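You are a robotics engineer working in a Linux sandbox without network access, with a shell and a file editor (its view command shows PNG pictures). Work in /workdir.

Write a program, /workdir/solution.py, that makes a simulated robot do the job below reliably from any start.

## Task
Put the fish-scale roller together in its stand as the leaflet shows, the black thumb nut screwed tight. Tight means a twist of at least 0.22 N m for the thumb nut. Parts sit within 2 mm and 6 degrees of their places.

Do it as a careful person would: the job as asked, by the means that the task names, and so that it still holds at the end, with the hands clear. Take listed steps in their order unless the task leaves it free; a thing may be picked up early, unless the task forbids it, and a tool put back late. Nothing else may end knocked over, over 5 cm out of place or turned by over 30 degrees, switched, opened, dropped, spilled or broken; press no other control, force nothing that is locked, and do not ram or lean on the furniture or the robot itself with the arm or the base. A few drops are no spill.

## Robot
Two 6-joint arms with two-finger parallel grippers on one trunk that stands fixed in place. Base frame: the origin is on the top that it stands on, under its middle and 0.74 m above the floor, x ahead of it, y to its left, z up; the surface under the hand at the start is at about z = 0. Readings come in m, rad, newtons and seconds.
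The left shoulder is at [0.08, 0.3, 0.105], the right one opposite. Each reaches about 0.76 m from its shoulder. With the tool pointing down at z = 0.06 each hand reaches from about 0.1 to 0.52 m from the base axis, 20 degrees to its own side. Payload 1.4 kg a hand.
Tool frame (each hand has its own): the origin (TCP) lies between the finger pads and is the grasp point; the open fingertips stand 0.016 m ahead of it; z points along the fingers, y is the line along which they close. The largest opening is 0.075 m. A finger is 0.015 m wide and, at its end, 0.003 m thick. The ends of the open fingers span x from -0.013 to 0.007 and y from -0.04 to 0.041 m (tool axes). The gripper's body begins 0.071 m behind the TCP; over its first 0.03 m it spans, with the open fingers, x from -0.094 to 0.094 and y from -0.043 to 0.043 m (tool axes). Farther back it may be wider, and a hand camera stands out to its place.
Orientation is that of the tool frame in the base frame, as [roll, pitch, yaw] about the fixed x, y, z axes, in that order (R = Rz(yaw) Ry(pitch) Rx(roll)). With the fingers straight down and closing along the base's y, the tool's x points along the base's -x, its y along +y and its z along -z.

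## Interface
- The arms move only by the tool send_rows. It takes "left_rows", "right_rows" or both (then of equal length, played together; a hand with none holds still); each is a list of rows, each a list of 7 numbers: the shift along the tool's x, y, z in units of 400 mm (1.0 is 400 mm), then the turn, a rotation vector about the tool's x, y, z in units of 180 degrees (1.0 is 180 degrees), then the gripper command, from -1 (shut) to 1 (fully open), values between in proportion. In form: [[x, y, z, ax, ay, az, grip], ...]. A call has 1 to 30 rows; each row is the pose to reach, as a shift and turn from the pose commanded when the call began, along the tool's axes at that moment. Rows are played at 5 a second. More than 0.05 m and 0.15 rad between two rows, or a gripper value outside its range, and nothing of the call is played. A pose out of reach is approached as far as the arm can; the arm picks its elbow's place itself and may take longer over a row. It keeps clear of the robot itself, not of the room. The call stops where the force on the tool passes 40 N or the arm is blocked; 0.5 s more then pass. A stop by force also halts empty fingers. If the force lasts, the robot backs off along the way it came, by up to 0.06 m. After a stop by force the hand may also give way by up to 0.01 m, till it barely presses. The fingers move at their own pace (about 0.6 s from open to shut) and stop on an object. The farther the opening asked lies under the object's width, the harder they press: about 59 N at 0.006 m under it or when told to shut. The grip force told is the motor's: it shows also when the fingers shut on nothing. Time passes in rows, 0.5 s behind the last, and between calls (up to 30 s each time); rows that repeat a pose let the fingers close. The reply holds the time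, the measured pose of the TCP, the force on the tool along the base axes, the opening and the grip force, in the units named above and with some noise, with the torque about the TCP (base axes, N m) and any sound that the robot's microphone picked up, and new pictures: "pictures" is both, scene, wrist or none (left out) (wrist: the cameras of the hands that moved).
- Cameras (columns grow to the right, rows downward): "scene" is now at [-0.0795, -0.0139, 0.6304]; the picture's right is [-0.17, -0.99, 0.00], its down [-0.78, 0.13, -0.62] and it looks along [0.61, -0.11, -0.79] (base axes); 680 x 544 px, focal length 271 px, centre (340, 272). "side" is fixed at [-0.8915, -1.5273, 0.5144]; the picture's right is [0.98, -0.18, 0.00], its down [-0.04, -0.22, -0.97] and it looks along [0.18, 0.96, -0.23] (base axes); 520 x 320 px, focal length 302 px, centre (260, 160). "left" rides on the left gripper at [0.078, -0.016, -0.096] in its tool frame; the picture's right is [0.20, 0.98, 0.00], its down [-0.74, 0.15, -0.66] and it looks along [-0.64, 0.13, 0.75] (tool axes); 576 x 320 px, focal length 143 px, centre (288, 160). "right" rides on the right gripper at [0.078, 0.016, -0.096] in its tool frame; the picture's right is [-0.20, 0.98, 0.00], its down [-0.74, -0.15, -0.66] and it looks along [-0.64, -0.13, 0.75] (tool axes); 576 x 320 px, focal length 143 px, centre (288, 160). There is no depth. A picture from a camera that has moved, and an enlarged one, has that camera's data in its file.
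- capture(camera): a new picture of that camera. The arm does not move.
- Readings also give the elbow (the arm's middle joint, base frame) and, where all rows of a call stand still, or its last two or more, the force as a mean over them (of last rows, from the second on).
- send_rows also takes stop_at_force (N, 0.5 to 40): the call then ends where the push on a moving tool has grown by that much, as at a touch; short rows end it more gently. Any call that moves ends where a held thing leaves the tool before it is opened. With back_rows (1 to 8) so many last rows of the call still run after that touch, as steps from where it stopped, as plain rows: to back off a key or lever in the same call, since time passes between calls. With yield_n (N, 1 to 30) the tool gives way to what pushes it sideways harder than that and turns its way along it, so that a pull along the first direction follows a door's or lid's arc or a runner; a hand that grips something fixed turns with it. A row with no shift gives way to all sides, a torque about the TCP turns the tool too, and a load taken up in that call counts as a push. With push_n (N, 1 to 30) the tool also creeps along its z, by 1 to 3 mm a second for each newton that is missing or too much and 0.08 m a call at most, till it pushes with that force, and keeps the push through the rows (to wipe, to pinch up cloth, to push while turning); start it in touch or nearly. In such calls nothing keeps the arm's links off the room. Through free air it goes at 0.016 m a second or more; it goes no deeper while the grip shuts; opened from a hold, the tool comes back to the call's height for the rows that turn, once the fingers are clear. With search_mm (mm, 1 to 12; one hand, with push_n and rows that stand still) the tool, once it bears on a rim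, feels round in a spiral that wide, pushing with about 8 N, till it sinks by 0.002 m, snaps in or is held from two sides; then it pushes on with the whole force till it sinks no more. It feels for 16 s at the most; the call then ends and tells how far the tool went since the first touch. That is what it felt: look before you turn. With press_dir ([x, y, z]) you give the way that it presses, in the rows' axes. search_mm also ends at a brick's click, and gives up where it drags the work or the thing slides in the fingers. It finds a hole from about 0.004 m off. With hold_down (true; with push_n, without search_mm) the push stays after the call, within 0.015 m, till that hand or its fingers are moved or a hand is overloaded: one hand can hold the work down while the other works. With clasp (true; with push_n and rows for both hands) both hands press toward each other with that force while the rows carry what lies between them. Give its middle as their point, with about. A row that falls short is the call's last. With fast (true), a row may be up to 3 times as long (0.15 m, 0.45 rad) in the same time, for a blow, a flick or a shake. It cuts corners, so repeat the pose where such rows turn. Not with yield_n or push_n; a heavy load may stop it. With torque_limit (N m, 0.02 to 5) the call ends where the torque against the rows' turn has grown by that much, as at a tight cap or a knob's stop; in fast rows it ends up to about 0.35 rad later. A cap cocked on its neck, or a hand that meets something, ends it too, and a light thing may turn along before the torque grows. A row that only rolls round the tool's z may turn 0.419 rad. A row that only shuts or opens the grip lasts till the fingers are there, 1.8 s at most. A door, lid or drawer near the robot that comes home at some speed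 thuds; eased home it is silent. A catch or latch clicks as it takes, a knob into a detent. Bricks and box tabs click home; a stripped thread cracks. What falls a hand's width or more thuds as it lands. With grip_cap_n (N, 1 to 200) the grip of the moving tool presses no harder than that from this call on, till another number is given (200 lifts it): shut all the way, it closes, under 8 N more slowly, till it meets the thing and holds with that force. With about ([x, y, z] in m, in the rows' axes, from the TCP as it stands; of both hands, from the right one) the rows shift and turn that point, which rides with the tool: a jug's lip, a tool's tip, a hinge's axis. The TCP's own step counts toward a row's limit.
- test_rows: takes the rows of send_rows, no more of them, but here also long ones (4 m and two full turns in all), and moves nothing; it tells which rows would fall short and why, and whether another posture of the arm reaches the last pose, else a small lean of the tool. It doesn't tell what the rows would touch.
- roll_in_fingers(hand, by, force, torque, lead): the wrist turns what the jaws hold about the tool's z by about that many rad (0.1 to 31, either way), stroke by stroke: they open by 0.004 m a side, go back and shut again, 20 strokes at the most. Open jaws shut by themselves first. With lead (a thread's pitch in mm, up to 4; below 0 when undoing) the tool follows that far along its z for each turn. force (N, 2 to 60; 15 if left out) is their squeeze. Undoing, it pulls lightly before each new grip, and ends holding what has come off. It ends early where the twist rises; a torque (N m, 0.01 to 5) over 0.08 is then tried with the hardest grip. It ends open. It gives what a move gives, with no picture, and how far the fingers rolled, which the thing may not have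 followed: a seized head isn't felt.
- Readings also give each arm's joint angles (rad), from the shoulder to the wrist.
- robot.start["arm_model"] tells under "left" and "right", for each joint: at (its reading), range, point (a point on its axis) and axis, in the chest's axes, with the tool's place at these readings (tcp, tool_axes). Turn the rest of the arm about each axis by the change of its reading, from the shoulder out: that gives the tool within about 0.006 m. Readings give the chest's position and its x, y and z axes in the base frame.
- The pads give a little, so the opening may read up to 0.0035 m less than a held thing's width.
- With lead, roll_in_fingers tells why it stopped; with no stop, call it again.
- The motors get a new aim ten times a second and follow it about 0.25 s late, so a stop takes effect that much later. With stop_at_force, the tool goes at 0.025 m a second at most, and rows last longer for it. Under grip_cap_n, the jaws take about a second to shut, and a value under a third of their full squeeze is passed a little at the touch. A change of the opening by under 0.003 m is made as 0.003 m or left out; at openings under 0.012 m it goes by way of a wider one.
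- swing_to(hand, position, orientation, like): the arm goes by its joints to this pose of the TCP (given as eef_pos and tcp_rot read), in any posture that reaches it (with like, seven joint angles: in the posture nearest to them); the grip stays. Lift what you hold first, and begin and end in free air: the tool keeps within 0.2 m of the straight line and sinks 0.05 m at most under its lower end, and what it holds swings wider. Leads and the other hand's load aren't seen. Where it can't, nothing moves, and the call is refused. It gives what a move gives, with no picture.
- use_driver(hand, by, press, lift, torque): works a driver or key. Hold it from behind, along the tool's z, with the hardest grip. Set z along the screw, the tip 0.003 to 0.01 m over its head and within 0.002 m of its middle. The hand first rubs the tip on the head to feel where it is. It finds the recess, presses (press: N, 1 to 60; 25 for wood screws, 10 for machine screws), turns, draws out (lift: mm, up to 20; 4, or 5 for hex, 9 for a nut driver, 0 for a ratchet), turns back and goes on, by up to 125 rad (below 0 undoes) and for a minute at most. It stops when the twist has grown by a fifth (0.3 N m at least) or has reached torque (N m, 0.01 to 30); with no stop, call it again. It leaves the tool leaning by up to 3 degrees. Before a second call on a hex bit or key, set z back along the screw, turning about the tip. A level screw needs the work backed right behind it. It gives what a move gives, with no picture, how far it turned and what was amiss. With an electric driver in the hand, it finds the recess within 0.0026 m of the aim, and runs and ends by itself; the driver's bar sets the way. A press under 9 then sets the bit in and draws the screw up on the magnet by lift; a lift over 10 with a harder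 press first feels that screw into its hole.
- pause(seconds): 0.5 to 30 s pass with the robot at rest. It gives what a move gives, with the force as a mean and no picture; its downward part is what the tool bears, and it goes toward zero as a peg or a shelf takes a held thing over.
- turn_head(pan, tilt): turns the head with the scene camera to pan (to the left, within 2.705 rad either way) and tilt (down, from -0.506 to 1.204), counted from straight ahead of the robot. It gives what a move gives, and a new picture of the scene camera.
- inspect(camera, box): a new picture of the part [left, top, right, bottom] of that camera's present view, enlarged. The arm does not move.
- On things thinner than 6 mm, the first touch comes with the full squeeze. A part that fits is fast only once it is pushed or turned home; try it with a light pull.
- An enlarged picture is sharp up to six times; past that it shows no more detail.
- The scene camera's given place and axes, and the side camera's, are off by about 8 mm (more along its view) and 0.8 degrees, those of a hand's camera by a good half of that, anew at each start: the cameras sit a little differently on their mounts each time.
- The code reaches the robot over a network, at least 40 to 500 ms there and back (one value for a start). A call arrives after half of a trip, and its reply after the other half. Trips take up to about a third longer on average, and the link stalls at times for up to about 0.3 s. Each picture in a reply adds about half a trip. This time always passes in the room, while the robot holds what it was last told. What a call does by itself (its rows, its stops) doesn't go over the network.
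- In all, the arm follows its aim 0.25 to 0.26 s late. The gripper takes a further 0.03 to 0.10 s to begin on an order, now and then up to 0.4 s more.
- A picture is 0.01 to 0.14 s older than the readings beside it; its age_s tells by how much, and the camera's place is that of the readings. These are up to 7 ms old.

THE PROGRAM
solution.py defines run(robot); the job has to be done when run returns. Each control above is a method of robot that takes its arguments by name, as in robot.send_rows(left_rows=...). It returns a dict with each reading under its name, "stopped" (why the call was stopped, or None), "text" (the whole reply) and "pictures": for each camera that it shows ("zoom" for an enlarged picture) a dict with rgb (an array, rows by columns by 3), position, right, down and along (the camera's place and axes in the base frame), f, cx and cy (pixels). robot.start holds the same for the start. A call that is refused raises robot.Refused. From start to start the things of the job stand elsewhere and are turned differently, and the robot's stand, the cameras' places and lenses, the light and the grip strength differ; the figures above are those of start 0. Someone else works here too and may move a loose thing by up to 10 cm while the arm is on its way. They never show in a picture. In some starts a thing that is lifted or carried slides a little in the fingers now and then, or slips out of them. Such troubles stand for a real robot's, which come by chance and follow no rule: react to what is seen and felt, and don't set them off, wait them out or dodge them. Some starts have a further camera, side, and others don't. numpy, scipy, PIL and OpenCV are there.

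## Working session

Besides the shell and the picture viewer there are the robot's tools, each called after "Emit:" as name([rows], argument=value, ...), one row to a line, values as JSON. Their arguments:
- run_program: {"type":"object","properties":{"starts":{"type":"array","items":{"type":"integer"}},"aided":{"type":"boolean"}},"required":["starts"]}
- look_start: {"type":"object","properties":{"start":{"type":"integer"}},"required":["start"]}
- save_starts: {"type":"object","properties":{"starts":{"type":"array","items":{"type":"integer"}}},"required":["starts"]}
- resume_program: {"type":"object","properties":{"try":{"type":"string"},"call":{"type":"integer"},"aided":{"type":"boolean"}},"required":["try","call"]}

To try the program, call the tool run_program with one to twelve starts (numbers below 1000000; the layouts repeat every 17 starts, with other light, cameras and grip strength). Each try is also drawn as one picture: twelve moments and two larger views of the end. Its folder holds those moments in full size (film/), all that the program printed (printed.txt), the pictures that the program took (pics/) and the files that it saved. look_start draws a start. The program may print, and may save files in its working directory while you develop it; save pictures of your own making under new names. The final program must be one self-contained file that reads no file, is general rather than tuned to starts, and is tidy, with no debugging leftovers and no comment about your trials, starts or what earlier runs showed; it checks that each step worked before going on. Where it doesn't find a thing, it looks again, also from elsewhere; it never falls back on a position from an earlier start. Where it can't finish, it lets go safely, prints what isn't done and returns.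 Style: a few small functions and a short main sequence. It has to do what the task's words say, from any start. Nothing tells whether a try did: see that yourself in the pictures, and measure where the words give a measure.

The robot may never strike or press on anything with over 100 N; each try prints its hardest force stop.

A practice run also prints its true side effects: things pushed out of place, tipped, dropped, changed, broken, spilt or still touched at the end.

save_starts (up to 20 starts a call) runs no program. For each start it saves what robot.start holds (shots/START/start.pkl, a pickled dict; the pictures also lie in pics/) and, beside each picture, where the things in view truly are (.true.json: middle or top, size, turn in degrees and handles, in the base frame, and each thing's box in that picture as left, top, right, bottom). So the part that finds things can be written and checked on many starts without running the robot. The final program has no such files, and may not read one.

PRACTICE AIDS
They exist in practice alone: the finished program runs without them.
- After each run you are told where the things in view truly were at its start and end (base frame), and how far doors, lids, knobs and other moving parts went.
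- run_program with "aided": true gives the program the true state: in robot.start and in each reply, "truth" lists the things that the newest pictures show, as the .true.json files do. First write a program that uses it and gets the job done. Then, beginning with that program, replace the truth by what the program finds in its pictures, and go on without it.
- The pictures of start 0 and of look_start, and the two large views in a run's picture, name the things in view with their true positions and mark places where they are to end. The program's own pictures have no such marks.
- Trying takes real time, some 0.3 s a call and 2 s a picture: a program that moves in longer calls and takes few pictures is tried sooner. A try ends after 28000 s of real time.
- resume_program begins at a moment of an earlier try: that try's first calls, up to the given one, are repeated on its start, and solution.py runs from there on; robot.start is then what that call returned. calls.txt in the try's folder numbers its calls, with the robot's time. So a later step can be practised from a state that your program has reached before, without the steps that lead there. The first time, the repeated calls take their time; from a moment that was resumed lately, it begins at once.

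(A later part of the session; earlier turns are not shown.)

```bash
cd /workdir; for s in 53 41 38; do echo == $s; cut -c1-220 runs/034_start$s/dbg.txt | grep -v "^  *move\|^ease" | head -75; done
```

```text
== 53
search stand scene [223.72 207.35   0.  ] 1.0
  measure stand scene 1.00 1.00 [ 0.2  0.2  0.  -1.1 -0.6  2.2] #1 t9
search leaflet scene [621.66 146.     0.  ] 0.86
search pan scene [ 322.74 -159.89    0.  ] 0.87
  measure pan scene 0.84 1.00 [-0.3  0.1 -0.5 -0.   1.  -0.8] #2 t94
search handle scene [ 531. -141.   20.] 0.82
look round 9.6 0 [223. 207.   2.] [622. 146.   0.] [ 324. -160.   -1.] [ 458. -139.   31.]
sight scene 1.0 [ 0.    0.    0.   -0.01 -0.    0.01]
sight left 1.0 [ 6.88  6.55 -3.49 -8.88 36.7   1.59]
TROUBLE the stand has moved
  measure stand scene 1.00 1.00 [ 0.2  0.2  0.1 -5.4  0.1  2.2] #3 t118
search leaflet scene [620.82 145.89   0.  ] 0.86
search pan scene [ 322.82 -159.96   -0.  ] 0.88
  measure pan scene 0.85 1.00 [-0.3  0.1 -0.5 -0.1  0.9 -0.8] #4 t192
search handle scene [ 531. -141.   20.] 0.84
look round 36.9 0 [223. 207.   2.] [621. 146.   0.] [ 324. -160.   -1.] [ 459. -139.   31.]
sight scene 1.0 [-0.   -0.   -0.    0.   -0.03  0.03]
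sight left 1.0 [  2.62   6.44  -3.1  -12.56  16.52   1.97]
TROUBLE the stand has moved
  measure stand scene 1.00 1.00 [ 0.2  0.2  0.2 -4.9  0.8  2.2] #5 t215
search leaflet scene [621.39 145.83   0.  ] 0.86
search pan scene [ 322.78 -159.96    0.  ] 0.87
  measure pan scene 0.85 1.00 [-0.3  0.1 -0.5 -0.   0.9 -0.9] #6 t296
search handle scene [ 531. -141.   20.] 0.83
look round 66.6 0 [223. 207.   2.] [621. 146.   0.] [ 324. -160.   -1.] [ 458. -139.   31.]
sight scene 1.0 [ 0.01  0.    0.    0.02 -0.01 -0.01]
sight left 1.0 [  6.43   6.67  -4.61 -16.42  23.99   0.  ]
TROUBLE the stand has moved
  measure stand scene 1.00 1.00 [ 0.2  0.2  0.1 -4.3  1.9  2.2] #7 t320
search leaflet scene [621.18 145.81   0.  ] 0.87
search pan scene [ 322.86 -160.09   -0.  ] 0.89
  measure pan scene 0.84 1.00 [-0.3  0.1 -0.4 -0.2  0.9 -0.9] #8 t389
search handle scene [ 531. -141.   20.] 0.8
search handle scene [ 486. -141.   20.] 0.67
search handle scene [ 129. -144.   20.] -0.02
search handle scene [282. -99.  20.] -0.0
search handle scene [ 429. -147.   20.] 0.19
search handle scene [237. 216.  20.] -0.02
search handle scene [111. -75.  20.] -0.0
search handle scene [ 150. -222.   20.] -0.02
look round 92.4 0 [223. 207.   2.] [621. 146.   0.] [ 324. -160.   -1.] [ 458. -139.   31.]
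sight scene 1.0 [ 0.01 -0.   -0.   -0.   -0.01  0.01]
sight left 1.0 [ 3.81  6.05 -3.35 -8.66 21.68  1.47]
TROUBLE the stand has moved
   ease [ 0. -2. -3. -1.  4.  3.] [-0.5 -0.4 -0.2] [-0.3  0.3  0.6]
== 41
search stand scene [223.13 305.14   0.  ] 1.0
  measure stand scene 1.00 1.00 [-0.   0.4 -0.1  5.5 -3.3 -8.4] #1 t9
search leaflet scene [606.23 180.6    0.  ] 0.83
search pan scene [325.91 -91.97   0.  ] 0.89
  measure pan scene 0.79 1.00 [-0.1 -0.4 -0.   2.1  5.6 -7.8] #2 t94
search handle scene [ 540. -165.   20.] 0.81
search handle scene [ 498. -171.   20.] 0.81
search handle scene [129. -84.  20.] -0.0
search handle scene [285. -33.  20.] -0.02
search handle scene [237. 318.  20.] -0.04
search handle scene [429. -78.  20.] -0.02
search handle scene [ 279. -144.   20.] -0.02
search handle scene [ 270. -219.   20.] -0.02
look round 9.9 0 [228. 310.  -8.] [606. 181.   0.] [332. -94.  -8.] [ 469. -169.   29.]
sight scene 1.0 [-0.1  -0.06 -0.02  0.25 -0.18 -0.37]
sight left 0.85 [-2.59 -3.89  1.23  4.29 -3.61  8.82]
sight left 1.0 [-3.86 -0.46  1.6  -9.97 -7.77 14.8 ]
sight left 0.66 [  3.36  -2.19  -0.95 -62.95  -2.05   2.75]
sight left 0.61 [ -0.55  -1.22  -0.61 -27.82  16.54  20.37]
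sight left 0.49 [  3.75  12.52   1.22 -25.11 -21.82 -59.37]
sight left 1.0 [  0.91  -0.58  -1.32 -52.34 -27.27  -3.99]
TROUBLE the stand has moved
  measure stand scene 0.21 1.00 [ -0.    0.   -0.9 -12.   -0.3  -9.7] #3 t221
search stand scene [241.27 237.83  -0.  ] 1.0
  measure stand scene 1.00 1.00 [-0.1  0.3  0.1  4.7 -3.5 -8.4] #4 t224
search leaflet scene [606.2  180.62   0.  ] 0.82
search pan scene [325.95 -91.93   0.  ] 0.88
  measure pan scene 0.79 1.00 [-0.1 -0.4  0.   2.1  5.6 -7.7] #5 t310
search handle scene [ 540. -165.   20.] 0.81
search handle scene [ 498. -171.   20.] 0.57
search handle scene [129. -84.  20.] -0.0
search handle scene [285. -33.  20.] -0.02
search handle scene [255. 246.  20.] -0.02
search handle scene [429. -78.  20.] -0.02
search handle scene [ 279. -144.   20.] -0.02
search handle scene [ 270. -219.   20.] -0.02
look round 77.8 0 [246. 241.  -8.] [606. 181.   0.] [332. -94.  -8.] [ 469. -169.   29.]
sight scene 1.0 [ 0.03  0.04  0.   -0.16  0.12  0.27]
sight left 1.0 [-4.   -0.19  1.2  -9.65 -3.52  9.35]
sight left 1.0 [ 0.68 -0.96 -0.09  9.3   9.47  0.46]
sight left 1.0 [ 0.42 -0.6   0.18  1.7   1.52 -0.07]
sight left 0.67 [-2.93 -1.79  1.49  0.35  2.98  4.13]
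sight left 0.99 [ 0.29 -0.19  0.22  1.63  3.03  0.4 ]
sight left 0.99 [ 0.3  -0.17  0.44 -0.8   0.43 -0.21]
sight left 1.0 [-0.15  0.04  0.16  0.22 -0.18 -0.85]
sight left 1.0 [ 0.03  0.14 -0.23 -1.18  0.09 -0.52]
sight left 0.99 [ 0.12  0.05 -0.03 -0.27  0.07 -0.01]
  measure stand scene 1.00 1.00 [ 0.  0. -0.  0. -0.  0.] #6 t450
sight right 0.51 [ -3.89   3.25  -0.84 -28.94  20.62 -65.62]
sight right 1.0 [  2.18   4.61  -0.55 -33.06 -12.24 -15.98]
sight right 0.99 [  0.38   2.27   1.05 -14.77  -6.    -2.39]
sight right 1.0 [ 1.4   0.19  0.16 -1.13  3.09 10.93]
sight right 1.0 [-0.   -0.47  0.    2.12 -2.22 -1.27]
REFUSED right hand would fall short: row 6, 7, 8 (row 6: the arm would meet the other arm; short by 0.011 m and 0.122 rad; no clear posture reaches the last pose from here; it does with the tool turned by [0. [ 89.  25. 
REFUSED right hand would fall short: row 7, 8 (row 7: the arm would meet the other arm; short by 0.014 m and 0.087 rad; no clear posture reaches the last pose from here; it does with the tool turned by [0.175 [ 90.  25. 
REFUSED right hand would fall short: row 5, 6, 7, 8 (row 5: the arm would meet the other arm; short by 0.014 m and 0.122 rad; no clear posture reaches the last pose from here; it does with the tool turned by  [ 86.  25. 
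REFUSED right hand would fall short: row 7, 8, 9 (row 7: the arm would meet the other arm; short by 0.013 m and 0.122 rad; no clear posture reaches the last pose from here; it does with the tool turned by [0. [ 89.  26. 
REFUSED right hand would fall short: row 7, 8, 9 (row 7: the arm would meet the other arm; short by 0.012 m and 0.105 rad; no clear posture reaches the last pose from here; it does with the tool turned by [0. [ 90.  24. 
REFUSED right hand would fall short: row 6, 7, 8, 9 (row 6: the arm would meet the other arm; short by 0.004 m and 0.052 rad; no clear posture reaches the last pose from here; it does with the tool turned by  [ 88.  23. 
TROUBLE there is no clear way
  measure stand scene 1.00 1.00 [-0.   0.4 -0.3 -2.7 -2.9 -7.9] #7 t484
search leaflet scene [606.06 191.16   0.  ] 0.83
search pan scene [325.88 -91.94   0.  ] 0.85
  measure pan scene 0.79 1.00 [-0.1 -0.4  0.   2.1  5.7 -7.7] #8 t518
search handle scene [ 540. -165.   20.] 0.84
look round 202.2 0 [246. 241.  -8.] [606. 191.   0.] [332. -94.  -8.] [ 469. -169.   29.]
sight scene 1.0 [-0.04 -0.03  0.    0.17 -0.12 -0.25]
sight left 0.99 [-2.95 -0.36  1.11 -4.05  1.1   9.78]
sight left 0.99 [-1.51  0.22  0.18 -5.92 -7.26  0.18]
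sight left 1.0 [ 0.17 -0.41  0.18  4.96  3.62 -5.63]
sight left 1.0 [ 0.16 -0.17 -0.14  0.52  0.17  0.41]
sight left 1.0 [-0.11  0.08  0.05  0.07 -0.1  -0.54]
sight left 1.0 [ 0.07 -0.04 -0.08 -0.67  0.17 -0.25]
sight left 1.0 [ 0.24 -0.27 -0.08  1.4   1.07 -0.72]
sight left 0.75 [-4.44  0.05  0.2   0.74 -1.23  1.  ]
== 38
search stand scene [224.73 143.69   0.  ] 1.0
  measure stand scene 1.00 1.00 [-0.2  0.2  0.1 -2.6  0.1  4.5] #1 t6
search leaflet scene [637.02 127.51   0.  ] 0.84
search pan scene [344.69 -91.38   0.  ] 0.9
  measure pan scene 0.81 1.00 [-0.2 -0.4 -0.  -0.3 -2.7  4.4] #2 t85
search handle scene [531.   6.  20.] 0.85
look round 8.8 0 [222. 143.   4.] [637. 128.   0.] [342. -91.   4.] [463.   6.  16.]
sight scene 1.0 [-0.07  0.01 -0.02 -0.03 -0.05  0.03]
sight left 1.0 [ -3.2    1.44   0.3  -19.49   4.9    6.16]
sight left 1.0 [-1.08  0.33  0.17 -2.07 -8.41 -4.34]
sight left 1.0 [-0.3   0.09  0.28  0.49  3.42  0.64]
sight left 0.94 [ 0.62  0.2   0.07 -0.91  0.09  0.45]
sight left 1.0 [ 0.14  0.13  0.33 -1.47  1.3   0.04]
sight left 1.0 [ 0.42  0.27  0.34  0.35  1.57 -2.12]
sight left 1.0 [ 0.12 -0.34  0.21  1.97 -0.06  0.08]
sight left 0.98 [ 0.19  0.13 -0.01 -0.36  1.06 -0.42]
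  measure stand scene 1.00 1.00 [-0.   0.  -0.  -0.  -0.   0.1] #3 t151
sight right 1.0 [ 1.61 -0.97  1.33  5.95 13.14  6.55]
sight right 0.98 [ 0.96 -0.27 -0.73  0.89  5.4   4.7 ]
sight right 1.0 [ 0.13 -0.37  0.08 -1.72 -1.7  -0.61]
sight right 0.99 [ 0.19  0.14  0.57 -3.29  2.53  0.81]
REFUSED right hand would fall short: row 17, 18 (row 17: the arm would meet the other arm; short by 0.01 m and 0.122 rad; no clear posture reaches the last pose from here; it does with the tool turned by [0.0 [ 87.  27. 
REFUSED right hand would fall short: row 11 (row 11: the arm would meet the other arm; short by 0.019 m and 0.087 rad; no clear posture reaches the last pose from here; it does with the tool turned by [0.052, [ 89.  29. 
REFUSED right hand would fall short: row 7 (row 7: the arm would meet the other arm; short by 0.013 m and 0.14 rad; no clear posture reaches the last pose from here; it does with the tool turned by [0.052, 0. [ 89.  29. 
REFUSED right hand would fall short: row 7 (row 7: the arm would meet the other arm; short by 0.013 m and 0.14 rad; no clear posture reaches the last pose from here; it does with the tool turned by [0.052, 0. [ 89.  29. 
REFUSED right hand would fall short: row 7 (row 7: the arm would meet the other arm; short by 0.013 m and 0.14 rad; no clear posture reaches the last pose from here; it does with the tool turned by [0.052, 0. [ 89.  29. 
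REFUSED right hand would fall short: row 7 (row 7: the arm would meet the other arm; short by 0.013 m and 0.14 rad; no clear posture reaches the last pose from here; it does with the tool turned by [0.052, 0. [ 89.  29. 
TROUBLE there is no clear way
  measure stand scene 1.00 1.00 [-0.2  0.3 -0.7 -0.9 -9.1  4.7] #4 t187
search leaflet scene [633.56 130.97   0.  ] 0.84
search pan scene [344.71 -91.25   0.  ] 0.88
  measure pan scene 0.81 1.00 [-0.2 -0.4  0.  -0.2 -2.7  4.4] #5 t261
search handle scene [531.   6.  20.] 0.9
look round 95.5 0 [222. 143.   5.] [634. 131.   0.] [342. -91.   4.] [463.   6.  14.]
sight scene 1.0 [-0.08  0.01 -0.01  0.15 -0.03 -0.16]
sight left 0.67 [ -0.99   0.9    1.53 -18.21   9.15   9.66]
sight left 0.55 [ -3.48   1.25   0.48   4.25  -8.51 -57.99]
sight left 0.99 [-2.19 -1.26  1.06 -9.25  5.63 13.55]
sight left 1.0 [-0.55  0.84  0.12 -4.99 -6.84 -3.88]
sight left 0.9 [ 0.25  0.14  0.37  9.88  6.98 -2.02]
sight left 0.99 [ 0.55  0.1   0.17 10.79  6.78  4.  ]
sight left 1.0 [-0.3  -0.14  0.25 -0.06 -1.98  0.54]
sight left 1.0 [-0.23 -0.03  0.09  0.58 -1.96  0.41]
sight left 0.98 [-0.03  0.24 -0.04 -0.32 -1.48 -0.33]
sight left 1.0 [-0.09  0.02  0.28 -0.4  -0.4   0.7 ]
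sight left 0.94 [ 0.11 -0.51 -0.01  0.28  2.16  0.81]
  measure stand scene 1.00 1.00 [-0.   0.  -0.  -0.1 -0.   0.1] #6 t337
sight right 0.73 [ 0.21 -3.11  0.4   3.5  10.35 12.05]
sight right 1.0 [ 1.4  -1.84  0.87  9.14 14.78 15.23]
sight right 1.0 [ 0.24  0.41  0.8  -4.59 -1.14 -1.52]
sight right 1.0 [ 0.11 -0.27 -0.53  2.22 -2.23  2.09]
REFUSED right hand would fall short: row 3, 4 (row 3: the arm would meet the other arm; short by 0.012 m and 0.052 rad; no clear posture reaches the last pose from here; it does with the tool turned by [0.227 [ 94.  25. 
REFUSED right hand would fall short: row 6, 7 (row 6: the arm would meet the other arm; short by 0.017 m and 0.07 rad; no clear posture reaches the last pose from here; it does with the tool turned by [0.227, [ 94.  29. 
REFUSED right hand would fall short: row 7, 8, 9 (row 7: the arm would meet the other arm; short by 0.025 m and 0.052 rad; no clear posture reaches the last pose from here; it does with the tool turned by [0. [ 95.  34. 
REFUSED right hand would fall short: row 3, 4, 5, 6, 7 (row 3: the arm would meet the other arm; short by 0.005 m and 0.017 rad; no clear posture reaches the last pose from here; it does with the tool turned  [ 95.  23. 
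REFUSED right hand would fall short: row 4, 5, 6, 7 (row 4: the arm would meet the other arm; short by 0.027 m and 0.087 rad; no clear posture reaches the last pose from here; it does with the tool turned by  [ 84.  31. 
REFUSED right hand would fall short: row 3, 4, 5, 6 (row 3: the arm would meet the other arm; short by 0.01 m and 0.035 rad; no clear posture reaches the last pose from here; it does with the tool turned by [ [ 94.  25. 
TROUBLE there is no clear way
  measure stand scene 1.00 1.00 [ -0.2   0.3  -0.8  -0.4 -10.2   4.5] #7 t377
search leaflet scene [632.3  130.12   0.  ] 0.82
search pan scene [344.64 -91.12   0.  ] 0.88
  measure pan scene 0.80 1.00 [-0.2 -0.4  0.1 -0.  -2.6  4.4] #8 t440
search handle scene [534.   6.  20.] 0.86
look round 190.5 0 [222. 143.   5.] [632. 130.   0.] [342. -91.   4.] [461.   6.  16.]
sight scene 1.0 [-0.09  0.03 -0.04 -0.08 -0.04  0.08]
sight left 0.49 [ -3.17   1.02   1.06  -7.82 -10.32 -54.39]
sight left 1.0 [-2.77  0.06  1.88 -6.24  9.17  6.34]
sight left 0.99 [ -1.82   0.31  -0.51 -12.69  -7.59   6.27]
sight left 0.99 [ 0.32  0.09 -0.16 -1.55 -3.37 -0.62]
sight left 1.0 [-0.21 -0.6   0.36  1.14 -2.11 -0.36]
sight left 1.0 [ 0.14 -0.21  0.14  0.11  1.8  -0.61]
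sight left 0.98 [ 0.38  0.14 -0.07 -0.51 -0.28 -0.01]
sight left 1.0 [0.1  0.09 0.07 0.72 0.17 0.31]
sight left 1.0 [0.09 0.14 0.16 0.29 0.7  0.1 ]
  measure stand scene 1.00 1.00 [-0.   0.  -0.  -0.  -0.   0.1] #9 t492
```

```bash
cd /workdir; cat src/d_robot.py dev/dbg.py
```

```text
# ---------------------------------------------------------------- the robot

JOINTS = [0, 1, 3, 4, 5, 6]
POINTING_DOWN = spin(Y, np.pi)
WIDEST = 75 * MM

# Balls (x, z, radius) that cover a finger, and (x, y, z, radius) that cover the gripper and its camera.
FINGER_BALLS = np.array([(6, 14.5, 1.5), (5.5, 9, 2), (5, 3, 2.5), (4.5, -4, 3), (3.5, -11, 4), (2, -20, 5.5),
                         (0, -31, 8), (-3, -45, 11), (-3, 14.5, 1.5), (-8, 9, 2), (-12, 3, 2), (-17, -4, 2),
                         (-23, -11, 2), (-32, -18, 2), (-44, -26, 3), (-58, -34, 3), (-73, -40, 3), (-90, -47, 4),
                         (-4, 0, 2.5), (-12, -18, 4), (-25, -34, 6), (-48, -46, 7)]) * MM
GRIPPER_BALLS = np.array([(x, y, -75, 18) for x in (-77, -55, -33, -11) for y in (-45, -22, 0, 22, 45)]
                         + [(-45, 0, z, 34) for z in (-105, -135, -165)]
                         + [(86, 14, -106, 22), (86, -14, -106, 22), (50, 0, -116, 16), (15, 0, -116, 14)]) * MM
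# Balls round the left hand that the robot keeps off its arms; the right hand's are mirrored.
GUARD_BALLS = np.array([(79, -18, -136, 69), (0, 30, -65, 75), (0, -30, -65, 75)]) * MM


def finger_solids(gap):
    lower = [(7.5, 0, 16), (-4.6, 0, 16), (8, 2.5, 16), (-4.6, 2.5, 16)]
    middle = [(7.5, 0, -11), (8, 7.5, -11), (-25, 0, -11), (-25, 3, -11)]
    upper = [(7.5, 0, -57), (8, 27, -57), (-95, 0, -45), (-95, 3, -57)]
    return [Solid((np.array(middle + end) * MM + Y * gap / 2) * (1, side, 1)) for side in (1, -1) for end in (lower, upper)]


def hand_balls(gap):
    x, z, r = FINGER_BALLS.T
    return np.concatenate([np.c_[x, side * (gap / 2 + r), z, r] for side in (1, -1)] + [GRIPPER_BALLS])


class Eye:
    """A camera of the robot. Its subclasses tell where it is."""

    def __init__(self, robot, name):
        picture = robot.start["pictures"][name]
        self.robot, self.name = robot, name
        self.f, self.size = picture["f"], np.array(np.shape(picture["rgb"])[1::-1])

    def look(self, points=None, margin=0.0):
        """The whole picture, or an enlarged one that holds these points with a margin round them."""
        if points is None:
            return View(self.robot.capture(camera=self.name)["pictures"][self.name], self.camera(), self)
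        local = apply(inv(self.camera()), np.atleast_2d(points))
        depth = np.maximum(local[:, 2:], 0.03)
        low, high = (np.clip((local[:, :2] + m) / depth * self.f + self.size / 2, 0, self.size) for m in (-margin, margin))
        half = self.size / 2 * np.clip(((high.max(0) - low.min(0)) / self.size).max(), 1 / 6, 1)
        middle = np.clip((low.min(0) + high.max(0)) / 2, half, self.size - half)
        box = np.r_[middle - half, middle + half].round().astype(int).tolist()
        return View(self.robot.inspect(camera=self.name, box=box)["pictures"]["zoom"], self.camera(), self, depth.mean())


class Head(Eye):
    ERRORS = np.r_[[0.012] * 3, 0.007, 0.007, 0.014]

    def __init__(self, robot):
        super().__init__(robot, "scene")
        self.mount, self.error, self.q = camera_pose(robot.start["pictures"]["scene"]), np.zeros(6), None

    def camera(self, q=None):
        return moved(self.mount, self.error)


class Arm(Eye):
    """An arm, steered by its joint readings. Its errors are those of the joints, the foot and the camera mount."""
    ERRORS = np.r_[0.012, 0.012, 0.015, 0.04, 0.04, 0.04, 0.02, 0.02, 0.001, [0.012] * 3, [0.007] * 3, 0.003, 0.003, 0.007]
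    SQUARE = np.radians([0, 30, 75, 75, 90, 0])  # the readings with the tool straight ahead and pointing down

    def __init__(self, robot, name):
        super().__init__(robot, name)
        model, chest = robot.start["arm_model"][name], np.array(robot.start["chest position"])
        self.zero, self.limits, points, axes = (np.array(model[key])[JOINTS] for key in ("at", "range", "point", "axis"))
        self.points, self.axes, self.side = points + chest, unit(axes), np.sign(points[0, 1])
        self.tcp = frame(model["tool_axes"], model["tcp"] + chest)
        self.error, self.opening, self.aim, self.refused = np.zeros(18), WIDEST, self.zero, []
        self.sag = np.array([0, -1, -3, 1, 0, 0]) / 1000  # how far the aim must lie beyond the readings that are wanted
        self.load, self.hold = None, None  # the part in the fingers, and its pose in the tool's frame
        self.read(robot.start)
        self.mount = inv(self.chain(self.q)[0]) @ camera_pose(robot.start["pictures"][name])

    def read(self, reply):
        self.q, self.gap = np.array(reply[self.name + "_joint angles"])[JOINTS], reply[self.name + "_finger_gap"]
        self.force, self.torque = (np.array(reply[self.name + key]) for key in ("_contact_force", "_ft_torque"))
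        self.reply = reply  #DBG
        return reply

    def chain(self, q):
        """The tool's pose and the joints' places as the robot itself reckons them."""
        T, joints = np.broadcast_to(np.eye(4), q.shape[:-1] + (4, 4)), []
        for i, (point, axis) in enumerate(zip(self.points, self.axes)):
            joints.append(T[..., :3, :3] @ point + T[..., :3, 3])
            link = spin(axis, q[..., i] - self.zero[i])
            link[..., :3, 3] = point - link[..., :3, :3] @ point
            T = T @ link
        return T @ self.tcp, np.stack(joints, axis=-2)

    def foot(self):
        return moved(shift(self.points[0]), self.error[6:12]) @ shift(-self.points[0])

    def tool(self, q=None):
        return self.foot() @ self.chain((self.q if q is None else q) + self.error[:6])[0]

    def camera(self, q=None):
        return moved(self.tool(q) @ self.mount, self.error[12:])

    def solids(self):
        """The arm's links and hand, without the fingers."""
        joints, cube = self.chain(self.q)[1], block(35, 35, -35, 35).points
        links = [(Solid(cube + a, cube + b), np.eye(4)) for a, b in zip(joints[:5], joints[1:])]
        hand = [block(55, 60, -190, -57, at=(-42, 0)), block(50, 12, -130, -100, at=(50, 0)), block(20, 32, -128, -88, at=(88, 0))]
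        return links + [(solid, self.tool()) for solid in hand]

    def solve(self, T, exact=False):
        """The joint readings for these tool poses, and how far they stay inside the arm's limits (rad)."""
        T = T @ inv(self.tool(self.solve(T)[0])) @ T if exact else T
        home, joints = self.chain(self.SQUARE)
        wrist, targets = np.r_[joints[5, :2], joints[4, 2]], (inv(self.foot()) @ T).reshape(-1, 4, 4) @ inv(home)
        out = targets[:, :3, :3] @ wrist + targets[:, :3, 3] - joints[0]
        heading, radius = np.arctan2(out[:, 1], out[:, 0]), np.hypot(out[:, 0], out[:, 1])
        pitch, sway, roll = Rotation.from_matrix((spin(Z, -heading) @ targets)[:, :3, :3]).as_euler("YXZ").T
        rise, upper, fore, hand = np.diff([*joints[:4], wrist], axis=0) @ (1j, 0, 1)
        span = out[:, 2] + 1j * radius - rise - hand * np.exp(1j * pitch)
        stretch = (abs(span) ** 2 - abs(upper) ** 2 - abs(fore) ** 2) / (2 * abs(upper * fore))
        elbow = np.arccos(stretch.clip(-1, 1)) - np.angle(fore / upper)
        shoulder = np.angle(span / (upper + fore * np.exp(1j * elbow)))
        q = np.c_[-self.side * heading, shoulder, elbow, pitch - shoulder - elbow, self.side * sway, self.side * roll]
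        q += self.SQUARE - self.error[:6]
        room = np.c_[q - self.limits[:, 0], self.limits[:, 1] - q, 1.25 - abs(sway), 2 * (0.985 - stretch), 5 * (radius - 0.05)].min(1)
        return q.reshape(*T.shape[:-2], 6), room.reshape(T.shape[:-2])

    def rows(self, path):
        steps = offset(self.chain(self.aim)[0], self.chain(np.array(path))[0])
        return np.c_[steps[:, 3:] / 0.4, steps[:, :3] / np.pi, [2 * self.opening / WIDEST - 1] * len(path)].tolist()

    def spaced(self, corners, pace=1.0):
        """A path through these joint readings, in steps short enough for one row each."""
        path = [self.aim]
        for q in corners:
            trace = self.chain(np.linspace(path[-1], q, 9))[0]
            step = np.linalg.norm(offset(trace[:-1], trace[1:]).reshape(8, 2, 3), axis=2) / (0.13, 0.04)
            path += list(np.linspace(path[-1], q, int(8 * step.max() / pace) + 2)[1:])
        return np.array(path[1:])

    def play(self, path, length=30, **options):
        """Sends a path to the robot, piece by piece, each once the robot has found it clear of its own body."""
        for piece in np.array_split(path, -(-len(path) // length)):
            rows = {self.name + "_rows": self.rows(piece)}
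            short = re.search(r"fall short: row (\d+)", self.robot.test_rows(**rows)["text"])
            if short:
                self.refused.append(piece[int(short[1]) - 1])
                dbg("REFUSED", short.string[:200], (self.refused[-1] / DEG).round())  #DBG
                raise Blocked("the arm cannot go that way")
            stopped = self.read(self.robot.send_rows(**rows, **options))["stopped"]
            self.aim = self.q if stopped else piece[-1]
            if stopped:
                raise Trouble(stopped)

    def move(self, corners, pace=1.0, **options):
        self.play(self.spaced(corners, pace), 20, **options)

    def tremble(self, strengths):
        """Offsets for a path that keep the joints from sticking; strength 1 is just what their friction holds back."""
        reach = np.linalg.norm(self.chain(self.aim)[1][4, :2] - self.points[0, :2])
        friction = np.array([9, 9 + 18 * reach, -17, 14, 11, 10]) / 1000
        return strengths * np.outer((-1) ** np.arange(len(strengths)), friction)

    def trace(self, tools, strengths):
        """Takes the tool through these poses, and rests at the last one for as long as the tremble goes on."""
        path, room = self.solve(tools[np.minimum(np.arange(len(strengths)), len(tools) - 1)], exact=True)
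        if room[-1] < 0:
            raise Blocked("that is out of reach")
        self.play(path + self.sag + self.tremble(strengths))

    def ease(self, T, step=5 * MM, free=False):
        """Takes the tool straight to T, where a fading tremble lets it settle. In free air, the sag is noted."""
        here = self.tool(self.aim - self.sag)
        way = offset(here, T)
        count = int(max(np.linalg.norm(way[3:]), 0.1 * np.linalg.norm(way[:3])) / step) + 1
        self.trace(moved(here, np.linspace(0, way, count + 1)[1:]), np.r_[[1.3] * count, np.linspace(1.8, 0.6, 14), 0][:, None])
        dbg("   ease", ((self.aim - self.q) * 1000).round(), ((self.tool() - T)[:3, 3] * 1000).round(1), self.force)  #DBG
        miss = (self.aim - self.sag - self.q) * free
        if abs(miss).max() > 0.06:
            raise Trouble("the hand has met something")
        self.sag += miss.clip(-0.015, 0.015) - 0.7 * miss.clip(-0.005, 0.005)

    def grip(self, opening, force=40):
        self.opening = min(opening, WIDEST)
        self.play([self.aim] * 6, grip_cap_n=force)

    def feel(self):
        """The twist on the resting tool about the upright."""
        self.read(self.robot.pause(seconds=0.5))
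        return self.torque[2]

    def holding(self):
        return self.load is not None and self.gap > 4 * MM

    def held(self):
        """The pose of the part in the fingers."""
        return self.tool() @ self.hold

    def recentre(self):
        """Makes the robot's own aim equal to the one kept here."""
        T = self.chain(self.aim)[0]
        angles = Rotation.from_matrix(T[:3, :3]).as_euler("xyz")
        self.read(self.robot.swing_to(hand=self.name, position=T[:3, 3].tolist(), orientation=angles.tolist()))

    def reaching(self, heading, out, z, lean, sway=0.0, roll=0.0):
        """The tool's pose, given from the arm's own foot."""
        return (shift(self.points[0] * (1, 1, 0)) @ spin(Z, heading) @ shift(np.multiply.outer(out, X) + np.multiply.outer(z, Z))
                @ spin(Y, -lean) @ spin(X, sway) @ POINTING_DOWN @ spin(Z, roll))

    def parked(self):
        return self.solve(self.reaching(self.side, 0.21, 0.22, 0.4))[0]

    def at_rest(self):
        return abs(self.aim - self.parked()).max() < 0.2

    def draw_back(self):
        """Leaves the place where the hand starts: up, back, and out of the head's view."""
        self.recentre()
        self.move([*self.solve(self.reaching(0, np.array([0.3, 0.21]), 0.22, 0.4))[0], self.parked()])


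import pickle as _pickle
np.set_printoptions(precision=2, suppress=True, linewidth=190)
_DBG = open("dbg.txt", "w")
U = np.array([57.3] * 3 + [1000] * 3)
def dbg(*a): print(*a, file=_DBG, flush=True)
import os as _os, time as _time
_os.makedirs("m", exist_ok=True); _N=[0]; _T0=_time.time()
def keep(view, shape, T, screens, name):
    _N[0]+=1; p=dict(view.picture); p["rgb"]=cv2.imencode(".jpg",np.asarray(p["rgb"]),[1,98])[1]
    with open("views.pkl","ab") as f: _pickle.dump(dict(n=_N[0],p=p,C=view.T,T=T,name=name,eye=view.eye.name,depth=view.depth,uv=(shape.edges(view,T,screens)[1]+.5)*p["f"]/view.f-.5,screens=[(s.points,P) for s,P in screens],
        tool=view.eye.tool() if view.eye.q is not None else None,gap=getattr(view.eye,"gap",0)),f)
    return f"#{_N[0]} t{_time.time()-_T0:.0f}"
def snap(b, extra=None, name="state.pkl"):
    ts=(b.stand,b.pan,b.leaflet,*b.parts)
    _pickle.dump(dict(T=[t.T for t in ts],seat=b.parts[-1].seat,built=len(b.built),head=(b.head.mount,b.head.error),extra=extra,arms=[{**{k:v for k,v in vars(a).items() if k not in("robot","reply")},"load":ts.index(a.load) if a.load else None} for a in b.arms]),open(name,"wb"))
def unsnap(robot, path):
    D=_pickle.load(open("/workdir/runs/"+path,"rb")); st=robot.start; robot.start=_pickle.load(open("/workdir/shots/0/start.pkl","rb")); b=Bench(robot); robot.start=st
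    ts=(b.stand,b.pan,b.leaflet,*b.parts); b.head.mount,b.head.error=D["head"]; b.head.f=robot.capture(camera="scene")["pictures"]["scene"]["f"]
    for t,T in zip(ts,D["T"]): t.T=T
    b.parts[-1].seat=D.get("seat",.172); b.built=b.parts[:D.get("built",0)]; b.offered=(b.built or [None])[-1]
    for a,d in zip(b.arms,D["arms"]): vars(a).update(d); a.load=None if d["load"] is None else ts[d["load"]]
    return b,D["extra"]
def truth(arm, *names):
    r=arm.robot.capture(camera=arm.name)
    return " ".join(f"{t['name'][-5:]} {(np.array(t['centre'])*1000).round().astype(int)} y{t['yaw']:.0f} t{t['tilt']}" for t in r.get("truth",[]) if any(n in t["name"] for n in names or ("nut","stand")))
def st(arm,tag,tr=True): dbg(tag,'lag',((arm.aim-arm.q)*1000).round(),'F',arm.force,'M',arm.torque,'g',arm.reply[arm.name+'_grasp_force'],'pad',(apply(arm.tool(),PAD)*1000).round(1),arm.reply.get('sound',''),truth(arm) if tr else '')
```

```bash
cd /workdir; for s in 41 58 75 70 48; do echo == $s; grep -v "^search\|^  *ease\|^  measure pan" runs/034_start$s/dbg.txt | sed 's/REFUSED right hand would fall short.*short by/REF R/; s/no clear posture.*\[ *\([0-9-]*\. \)/[\1/' | cut -c1-150 | awk '/^calibrated/{print; exit} {print}' | grep -v "^sight [a-z]* \(1.0\|0.9[4-9]\) \[ *-\?0\.[0-9]* *-\?0\." | tail -32; done
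```

```text
== 41
look round 77.8 0 [246. 241.  -8.] [606. 181.   0.] [332. -94.  -8.] [ 469. -169.   29.]
sight left 1.0 [-4.   -0.19  1.2  -9.65 -3.52  9.35]
sight left 0.67 [-2.93 -1.79  1.49  0.35  2.98  4.13]
  measure stand scene 1.00 1.00 [ 0.  0. -0.  0. -0.  0.] #6 t450
sight right 0.51 [ -3.89   3.25  -0.84 -28.94  20.62 -65.62]
sight right 1.0 [  2.18   4.61  -0.55 -33.06 -12.24 -15.98]
sight right 0.99 [  0.38   2.27   1.05 -14.77  -6.    -2.39]
sight right 1.0 [ 1.4   0.19  0.16 -1.13  3.09 10.93]
REF R 0.011 m and 0.122 rad; [89.  25.  67.  61. 113. -36.]
REF R 0.014 m and 0.087 rad; [90.  25.  66.  64. 114. -40.]
REF R 0.014 m and 0.122 rad; [86.  25.  65.  59. 112. -33.]
REF R 0.013 m and 0.122 rad; [89.  26.  66.  64. 114. -34.]
REF R 0.012 m and 0.105 rad; [90.  24.  66.  62. 117. -37.]
REF R 0.004 m and 0.052 rad; [88.  23.  71.  58. 111. -38.]
TROUBLE there is no clear way
  measure stand scene 1.00 1.00 [-0.   0.4 -0.3 -2.7 -2.9 -7.9] #7 t484
look round 202.2 0 [246. 241.  -8.] [606. 191.   0.] [332. -94.  -8.] [ 469. -169.   29.]
sight left 0.99 [-2.95 -0.36  1.11 -4.05  1.1   9.78]
sight left 0.99 [-1.51  0.22  0.18 -5.92 -7.26  0.18]
sight left 0.75 [-4.44  0.05  0.2   0.74 -1.23  1.  ]
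  measure stand scene 1.00 1.00 [ 0.   0.  -0.  -0.   0.   0.1] #9 t563
sight right 0.98 [  1.98   4.53  -0.4  -24.32 -12.31  -3.57]
TROUBLE the stand has moved
  measure stand scene 1.00 1.00 [-0.1  0.3 -0.   0.7 -6.5 -8.2] #10 t575
look round 284.8 0 [246. 241.  -8.] [606. 191.   0.] [332. -94.  -8.] [ 469. -169.   30.]
sight left 1.0 [-2.18 -1.02  0.34  0.09  3.57  6.  ]
sight left 0.99 [ -2.87   0.75   0.67 -11.6  -14.25   5.7 ]
sight left 0.74 [-4.19 -0.15 -0.07  0.17 -1.57  2.24]
sight left 0.8 [-0.57 -1.74 -0.45 -0.34  0.78  1.  ]
  measure stand scene 1.00 1.00 [ 0.   0.   0.  -0.   0.   0.1] #12 t680
sight right 0.97 [  1.5    4.38  -0.53 -24.65 -14.47  -3.97]
TROUBLE the stand has moved
== 58
  measure stand scene 1.00 0.95 [-0.2 -0.8  0.1 -9.   5.5 14.8] #1 t9
look round 8.9 0 [226. 320.  15.] [616. 205.   0.] [332. -81.  10.] [ 481. -160.   35.]
sight left 1.0 [-2.05 -2.66  0.3   9.38 -2.66  3.83]
sight left 1.0 [-1.18  0.85  0.22 -6.36 -2.01  3.26]
  measure stand scene 1.00 0.93 [-0.  -0.   0.  -0.   0.1  0. ] #3 t165
sight right 1.0 [  1.83   4.61  -1.11 -25.88 -16.06  -7.  ]
sight right 1.0 [ 1.28  1.22  1.56 -7.14 -8.92 -6.05]
REF R 0.012 m and 0.122 rad; [86.  31.  58.  69. 110. -25.]
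REF R 0.006 m and 0.07 rad; [85.  29.  60.  68. 106. -30.]
REF R 0.006 m and 0.052 rad; [83.  28.  59.  63. 109. -23.]
REF R 0.01 m and 0.105 rad; [86.  26.  54.  71. 103. -23.]
REF R 0.005 m and 0.07 rad; [85.  33.  56.  75. 103. -25.]
REF R 0.014 m and 0.087 rad; [87.  28.  62.  68. 116. -26.]
TROUBLE there is no clear way
  measure stand scene 1.00 0.92 [-0.2 -0.8 -0.2  7.6 -0.1 14.9] #4 t206
look round 94.8 0 [226. 320.  15.] [617. 204.   0.] [332. -81.  10.] [ 481. -160.   35.]
sight left 1.0 [-3.31 -2.13  0.13  1.43 -8.99  3.08]
sight left 1.0 [-0.49  1.03  0.26 -2.58  1.01  1.85]
  measure stand scene 1.00 0.93 [-0.  -0.   0.  -0.1  0.1  0. ] #6 t356
sight right 1.0 [  2.5    4.35  -0.9  -24.41 -12.64  -7.96]
sight right 1.0 [ 0.66  1.43  1.92 -7.62 -7.74 -3.67]
  measure stand scene 1.00 0.97 [-0.1 -0.1 -0.   0.   0.  -0.1] #7 t413
calibrated 124.64406280463766 17/3.0 [224.95 312.15   0.  ] 
== 75
  measure stand scene 1.00 0.95 [ 0.5  0.1 -0.1 -1.1  0.9  2.3] #1 t10
look round 10.9 0 [211. 311.   2.] [597. 190.   0.] [317. -92.   0.] [ 460. -168.   31.]
sight left 1.0 [ -1.76  -3.05   1.02  13.83 -10.53  -4.81]
  measure stand scene 1.00 0.95 [ 0.1  0.   0.  -0.1  0.1  0.2] #3 t235
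sight right 1.0 [  2.62   4.62  -0.92 -21.67 -21.62  -1.41]
TROUBLE the stand has moved
  measure stand scene 1.00 0.93 [0.4 0.1 0.2 1.4 7.3 2.2] #4 t250
look round 116.2 0 [211. 311.   2.] [596. 192.   0.] [317. -92.   0.] [ 460. -168.   31.]
sight left 1.0 [ -1.82  -2.76   0.97  10.06 -12.32   0.49]
  measure stand scene 1.00 0.95 [ 0.1  0.   0.  -0.2  0.1  0.2] #6 t394
sight right 1.0 [  3.16   4.7   -0.56 -19.77 -21.3    0.52]
TROUBLE the stand has moved
  measure stand scene 1.00 0.93 [0.4 0.1 0.2 1.5 7.6 2.2] #7 t408
look round 203.9 0 [211. 311.   2.] [597. 190.   0.] [317. -92.   0.] [ 460. -168.   31.]
sight left 1.0 [ -2.69  -3.22   0.92  16.59 -11.99  -5.52]
sight left 0.74 [-2.85 -1.42  0.43  0.59  1.52  2.62]
  measure stand scene 1.00 0.95 [ 0.1  0.   0.  -0.1  0.1  0.2] #9 t517
sight right 0.98 [  2.52   4.76  -0.81 -25.89 -22.98  -5.93]
TROUBLE the stand has moved
  measure stand scene 1.00 0.93 [0.4 0.1 0.2 2.  6.9 2.3] #10 t531
look round 294.2 0 [211. 311.   2.] [597. 191.   0.] [317. -92.   0.] [ 460. -168.   31.]
sight left 1.0 [ -2.54  -2.39   1.04   5.05 -14.3   -1.69]
sight left 1.0 [-0.4  -1.38  0.35  9.42  1.87  1.28]
sight left 0.64 [-4.64 -2.64  1.23  3.49  4.57  2.28]
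  measure stand scene 1.00 0.95 [ 0.1  0.   0.  -0.1  0.1  0.2] #12 t607
sight right 1.0 [  3.07   4.6   -0.51 -19.21 -21.04   0.63]
TROUBLE the stand has moved
== 70
  measure stand scene 1.00 1.00 [-0.6  0.3 -0.1 -2.4 -1.5  5.2] #1 t9
look round 8.9 0 [212. 190.   5.] [617. 135.   0.] [ 317. -176.    8.] [ 456. -154.   35.]
sight left 1.0 [ 6.93  5.98 -4.77  5.86 40.06 -5.66]
TROUBLE the stand has moved
  measure stand scene 1.00 1.00 [ -0.6   0.3   0.2 -13.  -10.4   5.1] #3 t119
look round 35.6 0 [212. 190.   5.] [619. 141.   0.] [ 317. -176.    8.] [ 456. -154.   35.]
sight left 1.0 [ 2.52  6.79 -3.97 -5.16 16.97 -4.83]
TROUBLE the stand has moved
  measure stand scene 1.00 1.00 [-0.6  0.3  0.1 -9.3 -8.7  5.1] #5 t221
look round 65.1 0 [212. 190.   5.] [617. 136.   0.] [ 317. -176.    8.] [ 456. -154.   35.]
sight left 1.0 [ 5.96  5.99 -5.63 -1.39 28.91 -6.6 ]
sight left 1.0 [ 0.17  3.54  1.41 -5.26 11.05  1.38]
sight left 1.0 [-1.26  0.97  1.14  0.08  3.87 -2.41]
TROUBLE the stand has moved
  measure stand scene 1.00 1.00 [ -0.6   0.3   0.6 -15.3  -7.9   5.2] #7 t337
look round 100.0 0 [212. 190.   5.] [617. 136.   0.] [ 317. -176.    8.] [ 456. -154.   35.]
sight left 1.0 [  6.29   6.27  -6.11  -1.6   27.34 -12.17]
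sight left 1.0 [-0.69  3.53  1.9  -0.63 10.94  7.56]
sight left 0.99 [-1.08 -4.14  0.57 26.52  7.74 18.39]
TROUBLE the stand has moved
== 48
  measure stand scene 1.00 1.00 [ -0.2   0.5   0.2   5.8   0.5 -10.5] #1 t8
look round 11.1 0 [234. 144. -11.] [610. 242.   0.] [330. -71. -12.] [456. -36.   8.]
sight left 0.99 [ 5.48  0.41 -6.54 19.14 11.92 -8.78]
TROUBLE the stand has moved
  measure stand scene 1.00 1.00 [ -0.3   0.5   0.3  -9.2  -1.5 -10.4] #3 t181
look round 63.3 0 [234. 144. -10.] [610. 242.   0.] [330. -71. -12.] [458. -37.   8.]
sight left 1.0 [ 8.22  3.2  -5.95  3.43 35.06 -8.79]
sight left 1.0 [ -1.22  -0.52  -1.38  11.63 -14.9    1.31]
sight left 1.0 [-1.16  0.07  0.07  0.96 -2.24  6.71]
sight left 0.93 [ 0.3  -0.25 -0.22  0.35 -0.13 -1.56]
sight left 0.74 [ 1.42 -1.38  0.84 -1.07  0.76  2.03]
  measure stand scene 1.00 1.00 [-0.1 -0.  -0.  -0.1 -0.   0.1] #5 t395
sight right 1.0 [ -2.8    2.73  -0.05  -1.94 -23.34  -7.96]
  measure stand scene 1.00 1.00 [-0.1 -0.  -0.  -0.1 -0.   0.1] #6 t465
calibrated 109.67485507896771 17/3.2 [243.76 145.41   0.  ] 
```

```bash
cd /workdir; grep -h REFUSED runs/034_start{38,41,58}/dbg.txt | sed 's/.*\(row [0-9]*: [^;]*\);.*\(\[[^[]*\]\)$/\1 \2/' | head -40; for s in runs/03[234]*; do grep -A3 "^calibrated" $s/dbg.txt | sed -n 3,4p | cut -c1-60 | tr '\n' ' '; echo $s; done
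```

```text
row 17: the arm would meet the other arm [ 87.  27.  61.  67. 121. -29.]
row 11: the arm would meet the other arm [ 89.  29.  58.  70. 125. -32.]
row 7: the arm would meet the other arm [ 89.  29.  58.  70. 125. -32.]
row 7: the arm would meet the other arm [ 89.  29.  58.  70. 125. -32.]
row 7: the arm would meet the other arm [ 89.  29.  58.  70. 125. -32.]
row 7: the arm would meet the other arm [ 89.  29.  58.  70. 125. -32.]
row 3: the arm would meet the other arm [ 94.  25.  66.  67. 123.  -8.]
row 6: the arm would meet the other arm [ 94.  29.  58.  71. 121.  -1.]
row 7: the arm would meet the other arm [ 95.  34.  64.  73. 119.   6.]
row 3: the arm would meet the other arm [ 95.  23.  67.  62. 129. -25.]
row 4: the arm would meet the other arm [ 84.  31.  60.  63. 121. -10.]
row 3: the arm would meet the other arm [ 94.  25.  67.  66. 126. -16.]
row 6: the arm would meet the other arm [ 89.  25.  67.  61. 113. -36.]
row 7: the arm would meet the other arm [ 90.  25.  66.  64. 114. -40.]
row 5: the arm would meet the other arm [ 86.  25.  65.  59. 112. -33.]
row 7: the arm would meet the other arm [ 89.  26.  66.  64. 114. -34.]
row 7: the arm would meet the other arm [ 90.  24.  66.  62. 117. -37.]
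row 6: the arm would meet the other arm [ 88.  23.  71.  58. 111. -38.]
row 11: the arm would meet the other arm [ 86.  31.  58.  69. 110. -25.]
row 10: the arm would meet the other arm [ 85.  29.  60.  68. 106. -30.]
row 10: the arm would meet the other arm [ 83.  28.  59.  63. 109. -23.]
row 9: the arm would meet the other arm [ 86.  26.  54.  71. 103. -23.]
row 10: the arm would meet the other arm [ 85.  33.  56.  75. 103. -25.]
row 11: the arm would meet the other arm [ 87.  28.  62.  68. 116. -26.]
[-2.8  -8.31 -5.75  0.7   7.03 26.55  8.13 -0.98  0.02 -5.59 [ -4.33   2.53   7.32  17.55 -30.41  12.88  -8.9  -15.15  -0 runs/032_start18
[   0.95   -5.65   -6.8  -115.74  -14.72   80.77  -11.77  -1 [ -4.63 -15.74  -2.55  -1.77  -9.99 -18.73 -16.63   4.77  -0 runs/032_start19
[  2.24 -10.54  -1.68  48.94  37.19 -26.66   5.24  -0.54  -0 [  5.45  -0.03   2.57  39.63  -8.84  17.5  -11.14 -24.13   0 runs/032_start21
[ 0.72 -4.64 -2.62 75.55  4.25 11.81 13.62 -7.39 -0.    8.78 [-13.83  -6.4    4.53 104.07 -15.53  -8.69   5.97   2.17  -0 runs/032_start22
[ -6.89  -4.32  -1.25  28.45   4.96 -45.37   0.3  -12.17   0 [-10.67   0.8    0.06  41.89 -52.86  68.48 -20.79 -17.34  -0 runs/032_start23
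[ -1.74 -12.64   0.61  22.46 -18.67  43.31   5.33   1.87   0 [ -0.61  -3.93   7.97  28.98 -32.65  -2.23 -22.85 -25.66  -0 runs/032_start25
[ -3.98  -4.45   2.84 -12.16  -2.14 -29.68  14.92 -13.48   0 [ -6.95  -9.28  15.91  20.97  -8.62 -70.87  -3.33 -12.79  -0 runs/032_start27
[  2.01 -18.69  -8.66  39.87  13.26 -13.81   2.19   3.16  -0 [  1.57  -1.53   2.29  48.08 -19.03 -44.37  -8.04 -27.71   0 runs/032_start28
[  9.13  -2.96 -11.13  59.96  24.83  57.76   4.01  -7.29  -0 [ -1.07   1.29  15.91  72.98 -11.03 -61.03 -10.41 -20.38  -0 runs/032_start29
[  8.09   3.79   4.53 -19.77  52.43  -5.5    1.2  -12.23  -0 [ 10.49   1.14   6.35  -6.64  25.96  54.9   -9.04 -21.41   0 runs/032_start30
[ -2.46 -11.94   8.19 -85.52  26.99 116.13   7.95  -5.51   0 [  1.08  -5.79  -3.19 -58.7    3.14  10.84 -14.99  -6.75   0 runs/032_start31
[-16.91  -0.85  -7.45  14.74 -59.97  41.14  12.19 -23.2    0 [  0.31  -1.04   3.14 -71.12  18.82 -18.64  -6.4  -12.3    0 runs/032_start33
[  2.    -3.48   0.51  43.96 -17.1   -9.18   2.78 -14.55  -0 [  5.35  -5.41  10.98 -22.03  22.8   48.49  -7.9  -13.44   0 runs/033_start34
[  2.37 -11.11  -8.55  14.02  10.65  32.34   4.08  -2.25  -0 [ -1.79   1.48   0.04  23.9  -28.6   30.82 -10.32 -15.89  -0 runs/033_start35
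[   0.38   -6.52   -7.28 -100.18  -14.85   83.74  -16.04  -1 [ -3.13 -11.88  -7.33  -0.92  -8.19 -18.16 -18.18   1.85  -0 runs/033_start36
[  5.37  -6.48  -5.33  13.41  15.09 -17.95   6.21  -9.89  -0 [ -1.39   9.74   1.77 -75.7    8.35  27.02  -6.3  -12.62  -0 runs/033_start37
runs/033_start41
[ -6.02 -11.69   4.79  23.68 -13.58  32.45   3.95  -4.94   0 [ -6.22  -0.99  10.23  18.7  -26.36 -20.28 -17.01  -5.64  -0 runs/033_start42
[ -5.98  -6.88   0.59  23.    -8.16 -25.54  -1.61  -1.15   0 [ -6.67   1.41   3.83  66.16  -1.21  18.61 -17.29 -10.66  -0 runs/033_start43
[  0.81  -9.82  -7.75  43.6   15.14 -16.91  -3.38  -7.51  -0 [ -3.7   -0.34   4.61  36.2  -18.64 -38.84 -11.3  -30.19  -0 runs/033_start45
[  6.66   0.08  -2.62 -12.51  60.85  -9.38   0.69  -9.73  -0 [  3.53  -2.99   1.09  -2.53  24.12  52.1  -13.63 -19.14   0 runs/033_start47
[  0.98  -3.67  -4.32 -39.28   9.43 -28.43   4.    -3.74  -0 [ -2.12  -1.98 -14.18   1.88  12.39  65.02 -10.6    2.02  -0 runs/033_start49
[-11.28   3.83   0.88  -2.02 -53.7   33.93  11.79 -19.28   0 [ -1.92  -9.08   0.99 -73.55  23.41 -14.83 -13.86 -10.49  -0 runs/033_start50
runs/033_start53
[  9.86  -6.72  -4.41  50.75  26.69 -13.76   9.27  -5.57  -0 [  0.92   2.    11.3   25.67  -4.09  28.86 -12.65 -21.52   0 runs/034_start38
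[ -6.33   1.29 -10.45  83.1    7.86   6.55   2.84  -8.32   0 [-11.86   2.79  13.57  83.36 -24.83  -8.34   3.26  -4.74  -0 runs/034_start39
[-10.25   7.91  -8.26  34.52  -0.1  -51.26  -0.48 -17.89   0 [ -3.14   4.95  12.65  27.8  -46.78  85.9  -17.93 -17.68  -0 runs/034_start40
runs/034_start41
[ -2.48   4.9   -6.26  10.53   4.59 -32.53   5.87 -13.84   0 [ -7.29  -8.18  12.34   6.04  -9.92 -67.63 -17.68  -6.31  -0 runs/034_start44
[ 5.15  0.05  6.39 44.71 22.98 47.11  0.17 -8.74 -0.03  1.89 [  0.63   2.61  16.82  66.29  -7.56 -56.08 -14.91 -13.11   0 runs/034_start46
[ -3.25   4.23   3.6  -85.89  18.12 122.16   5.74 -18.67   0 [ -1.68   0.47   8.67 -66.45  -2.55   5.56  -7.86 -11.23  -0 runs/034_start48
runs/034_start53
[ -0.05   3.61  -8.77  10.44  10.59 -16.24  -1.02 -10.27   0 [  4.09   9.84   2.98 -78.48  12.81  27.04  -4.83  -9.79   0 runs/034_start54
[-11.53  -7.01  -0.11  64.2  -27.86 -11.81  -2.16  -0.7    0 [  -3.74    6.22    1.94 -100.14   -7.78  -20.87  -17.24   - runs/034_start58
runs/034_start70
runs/034_start75
```

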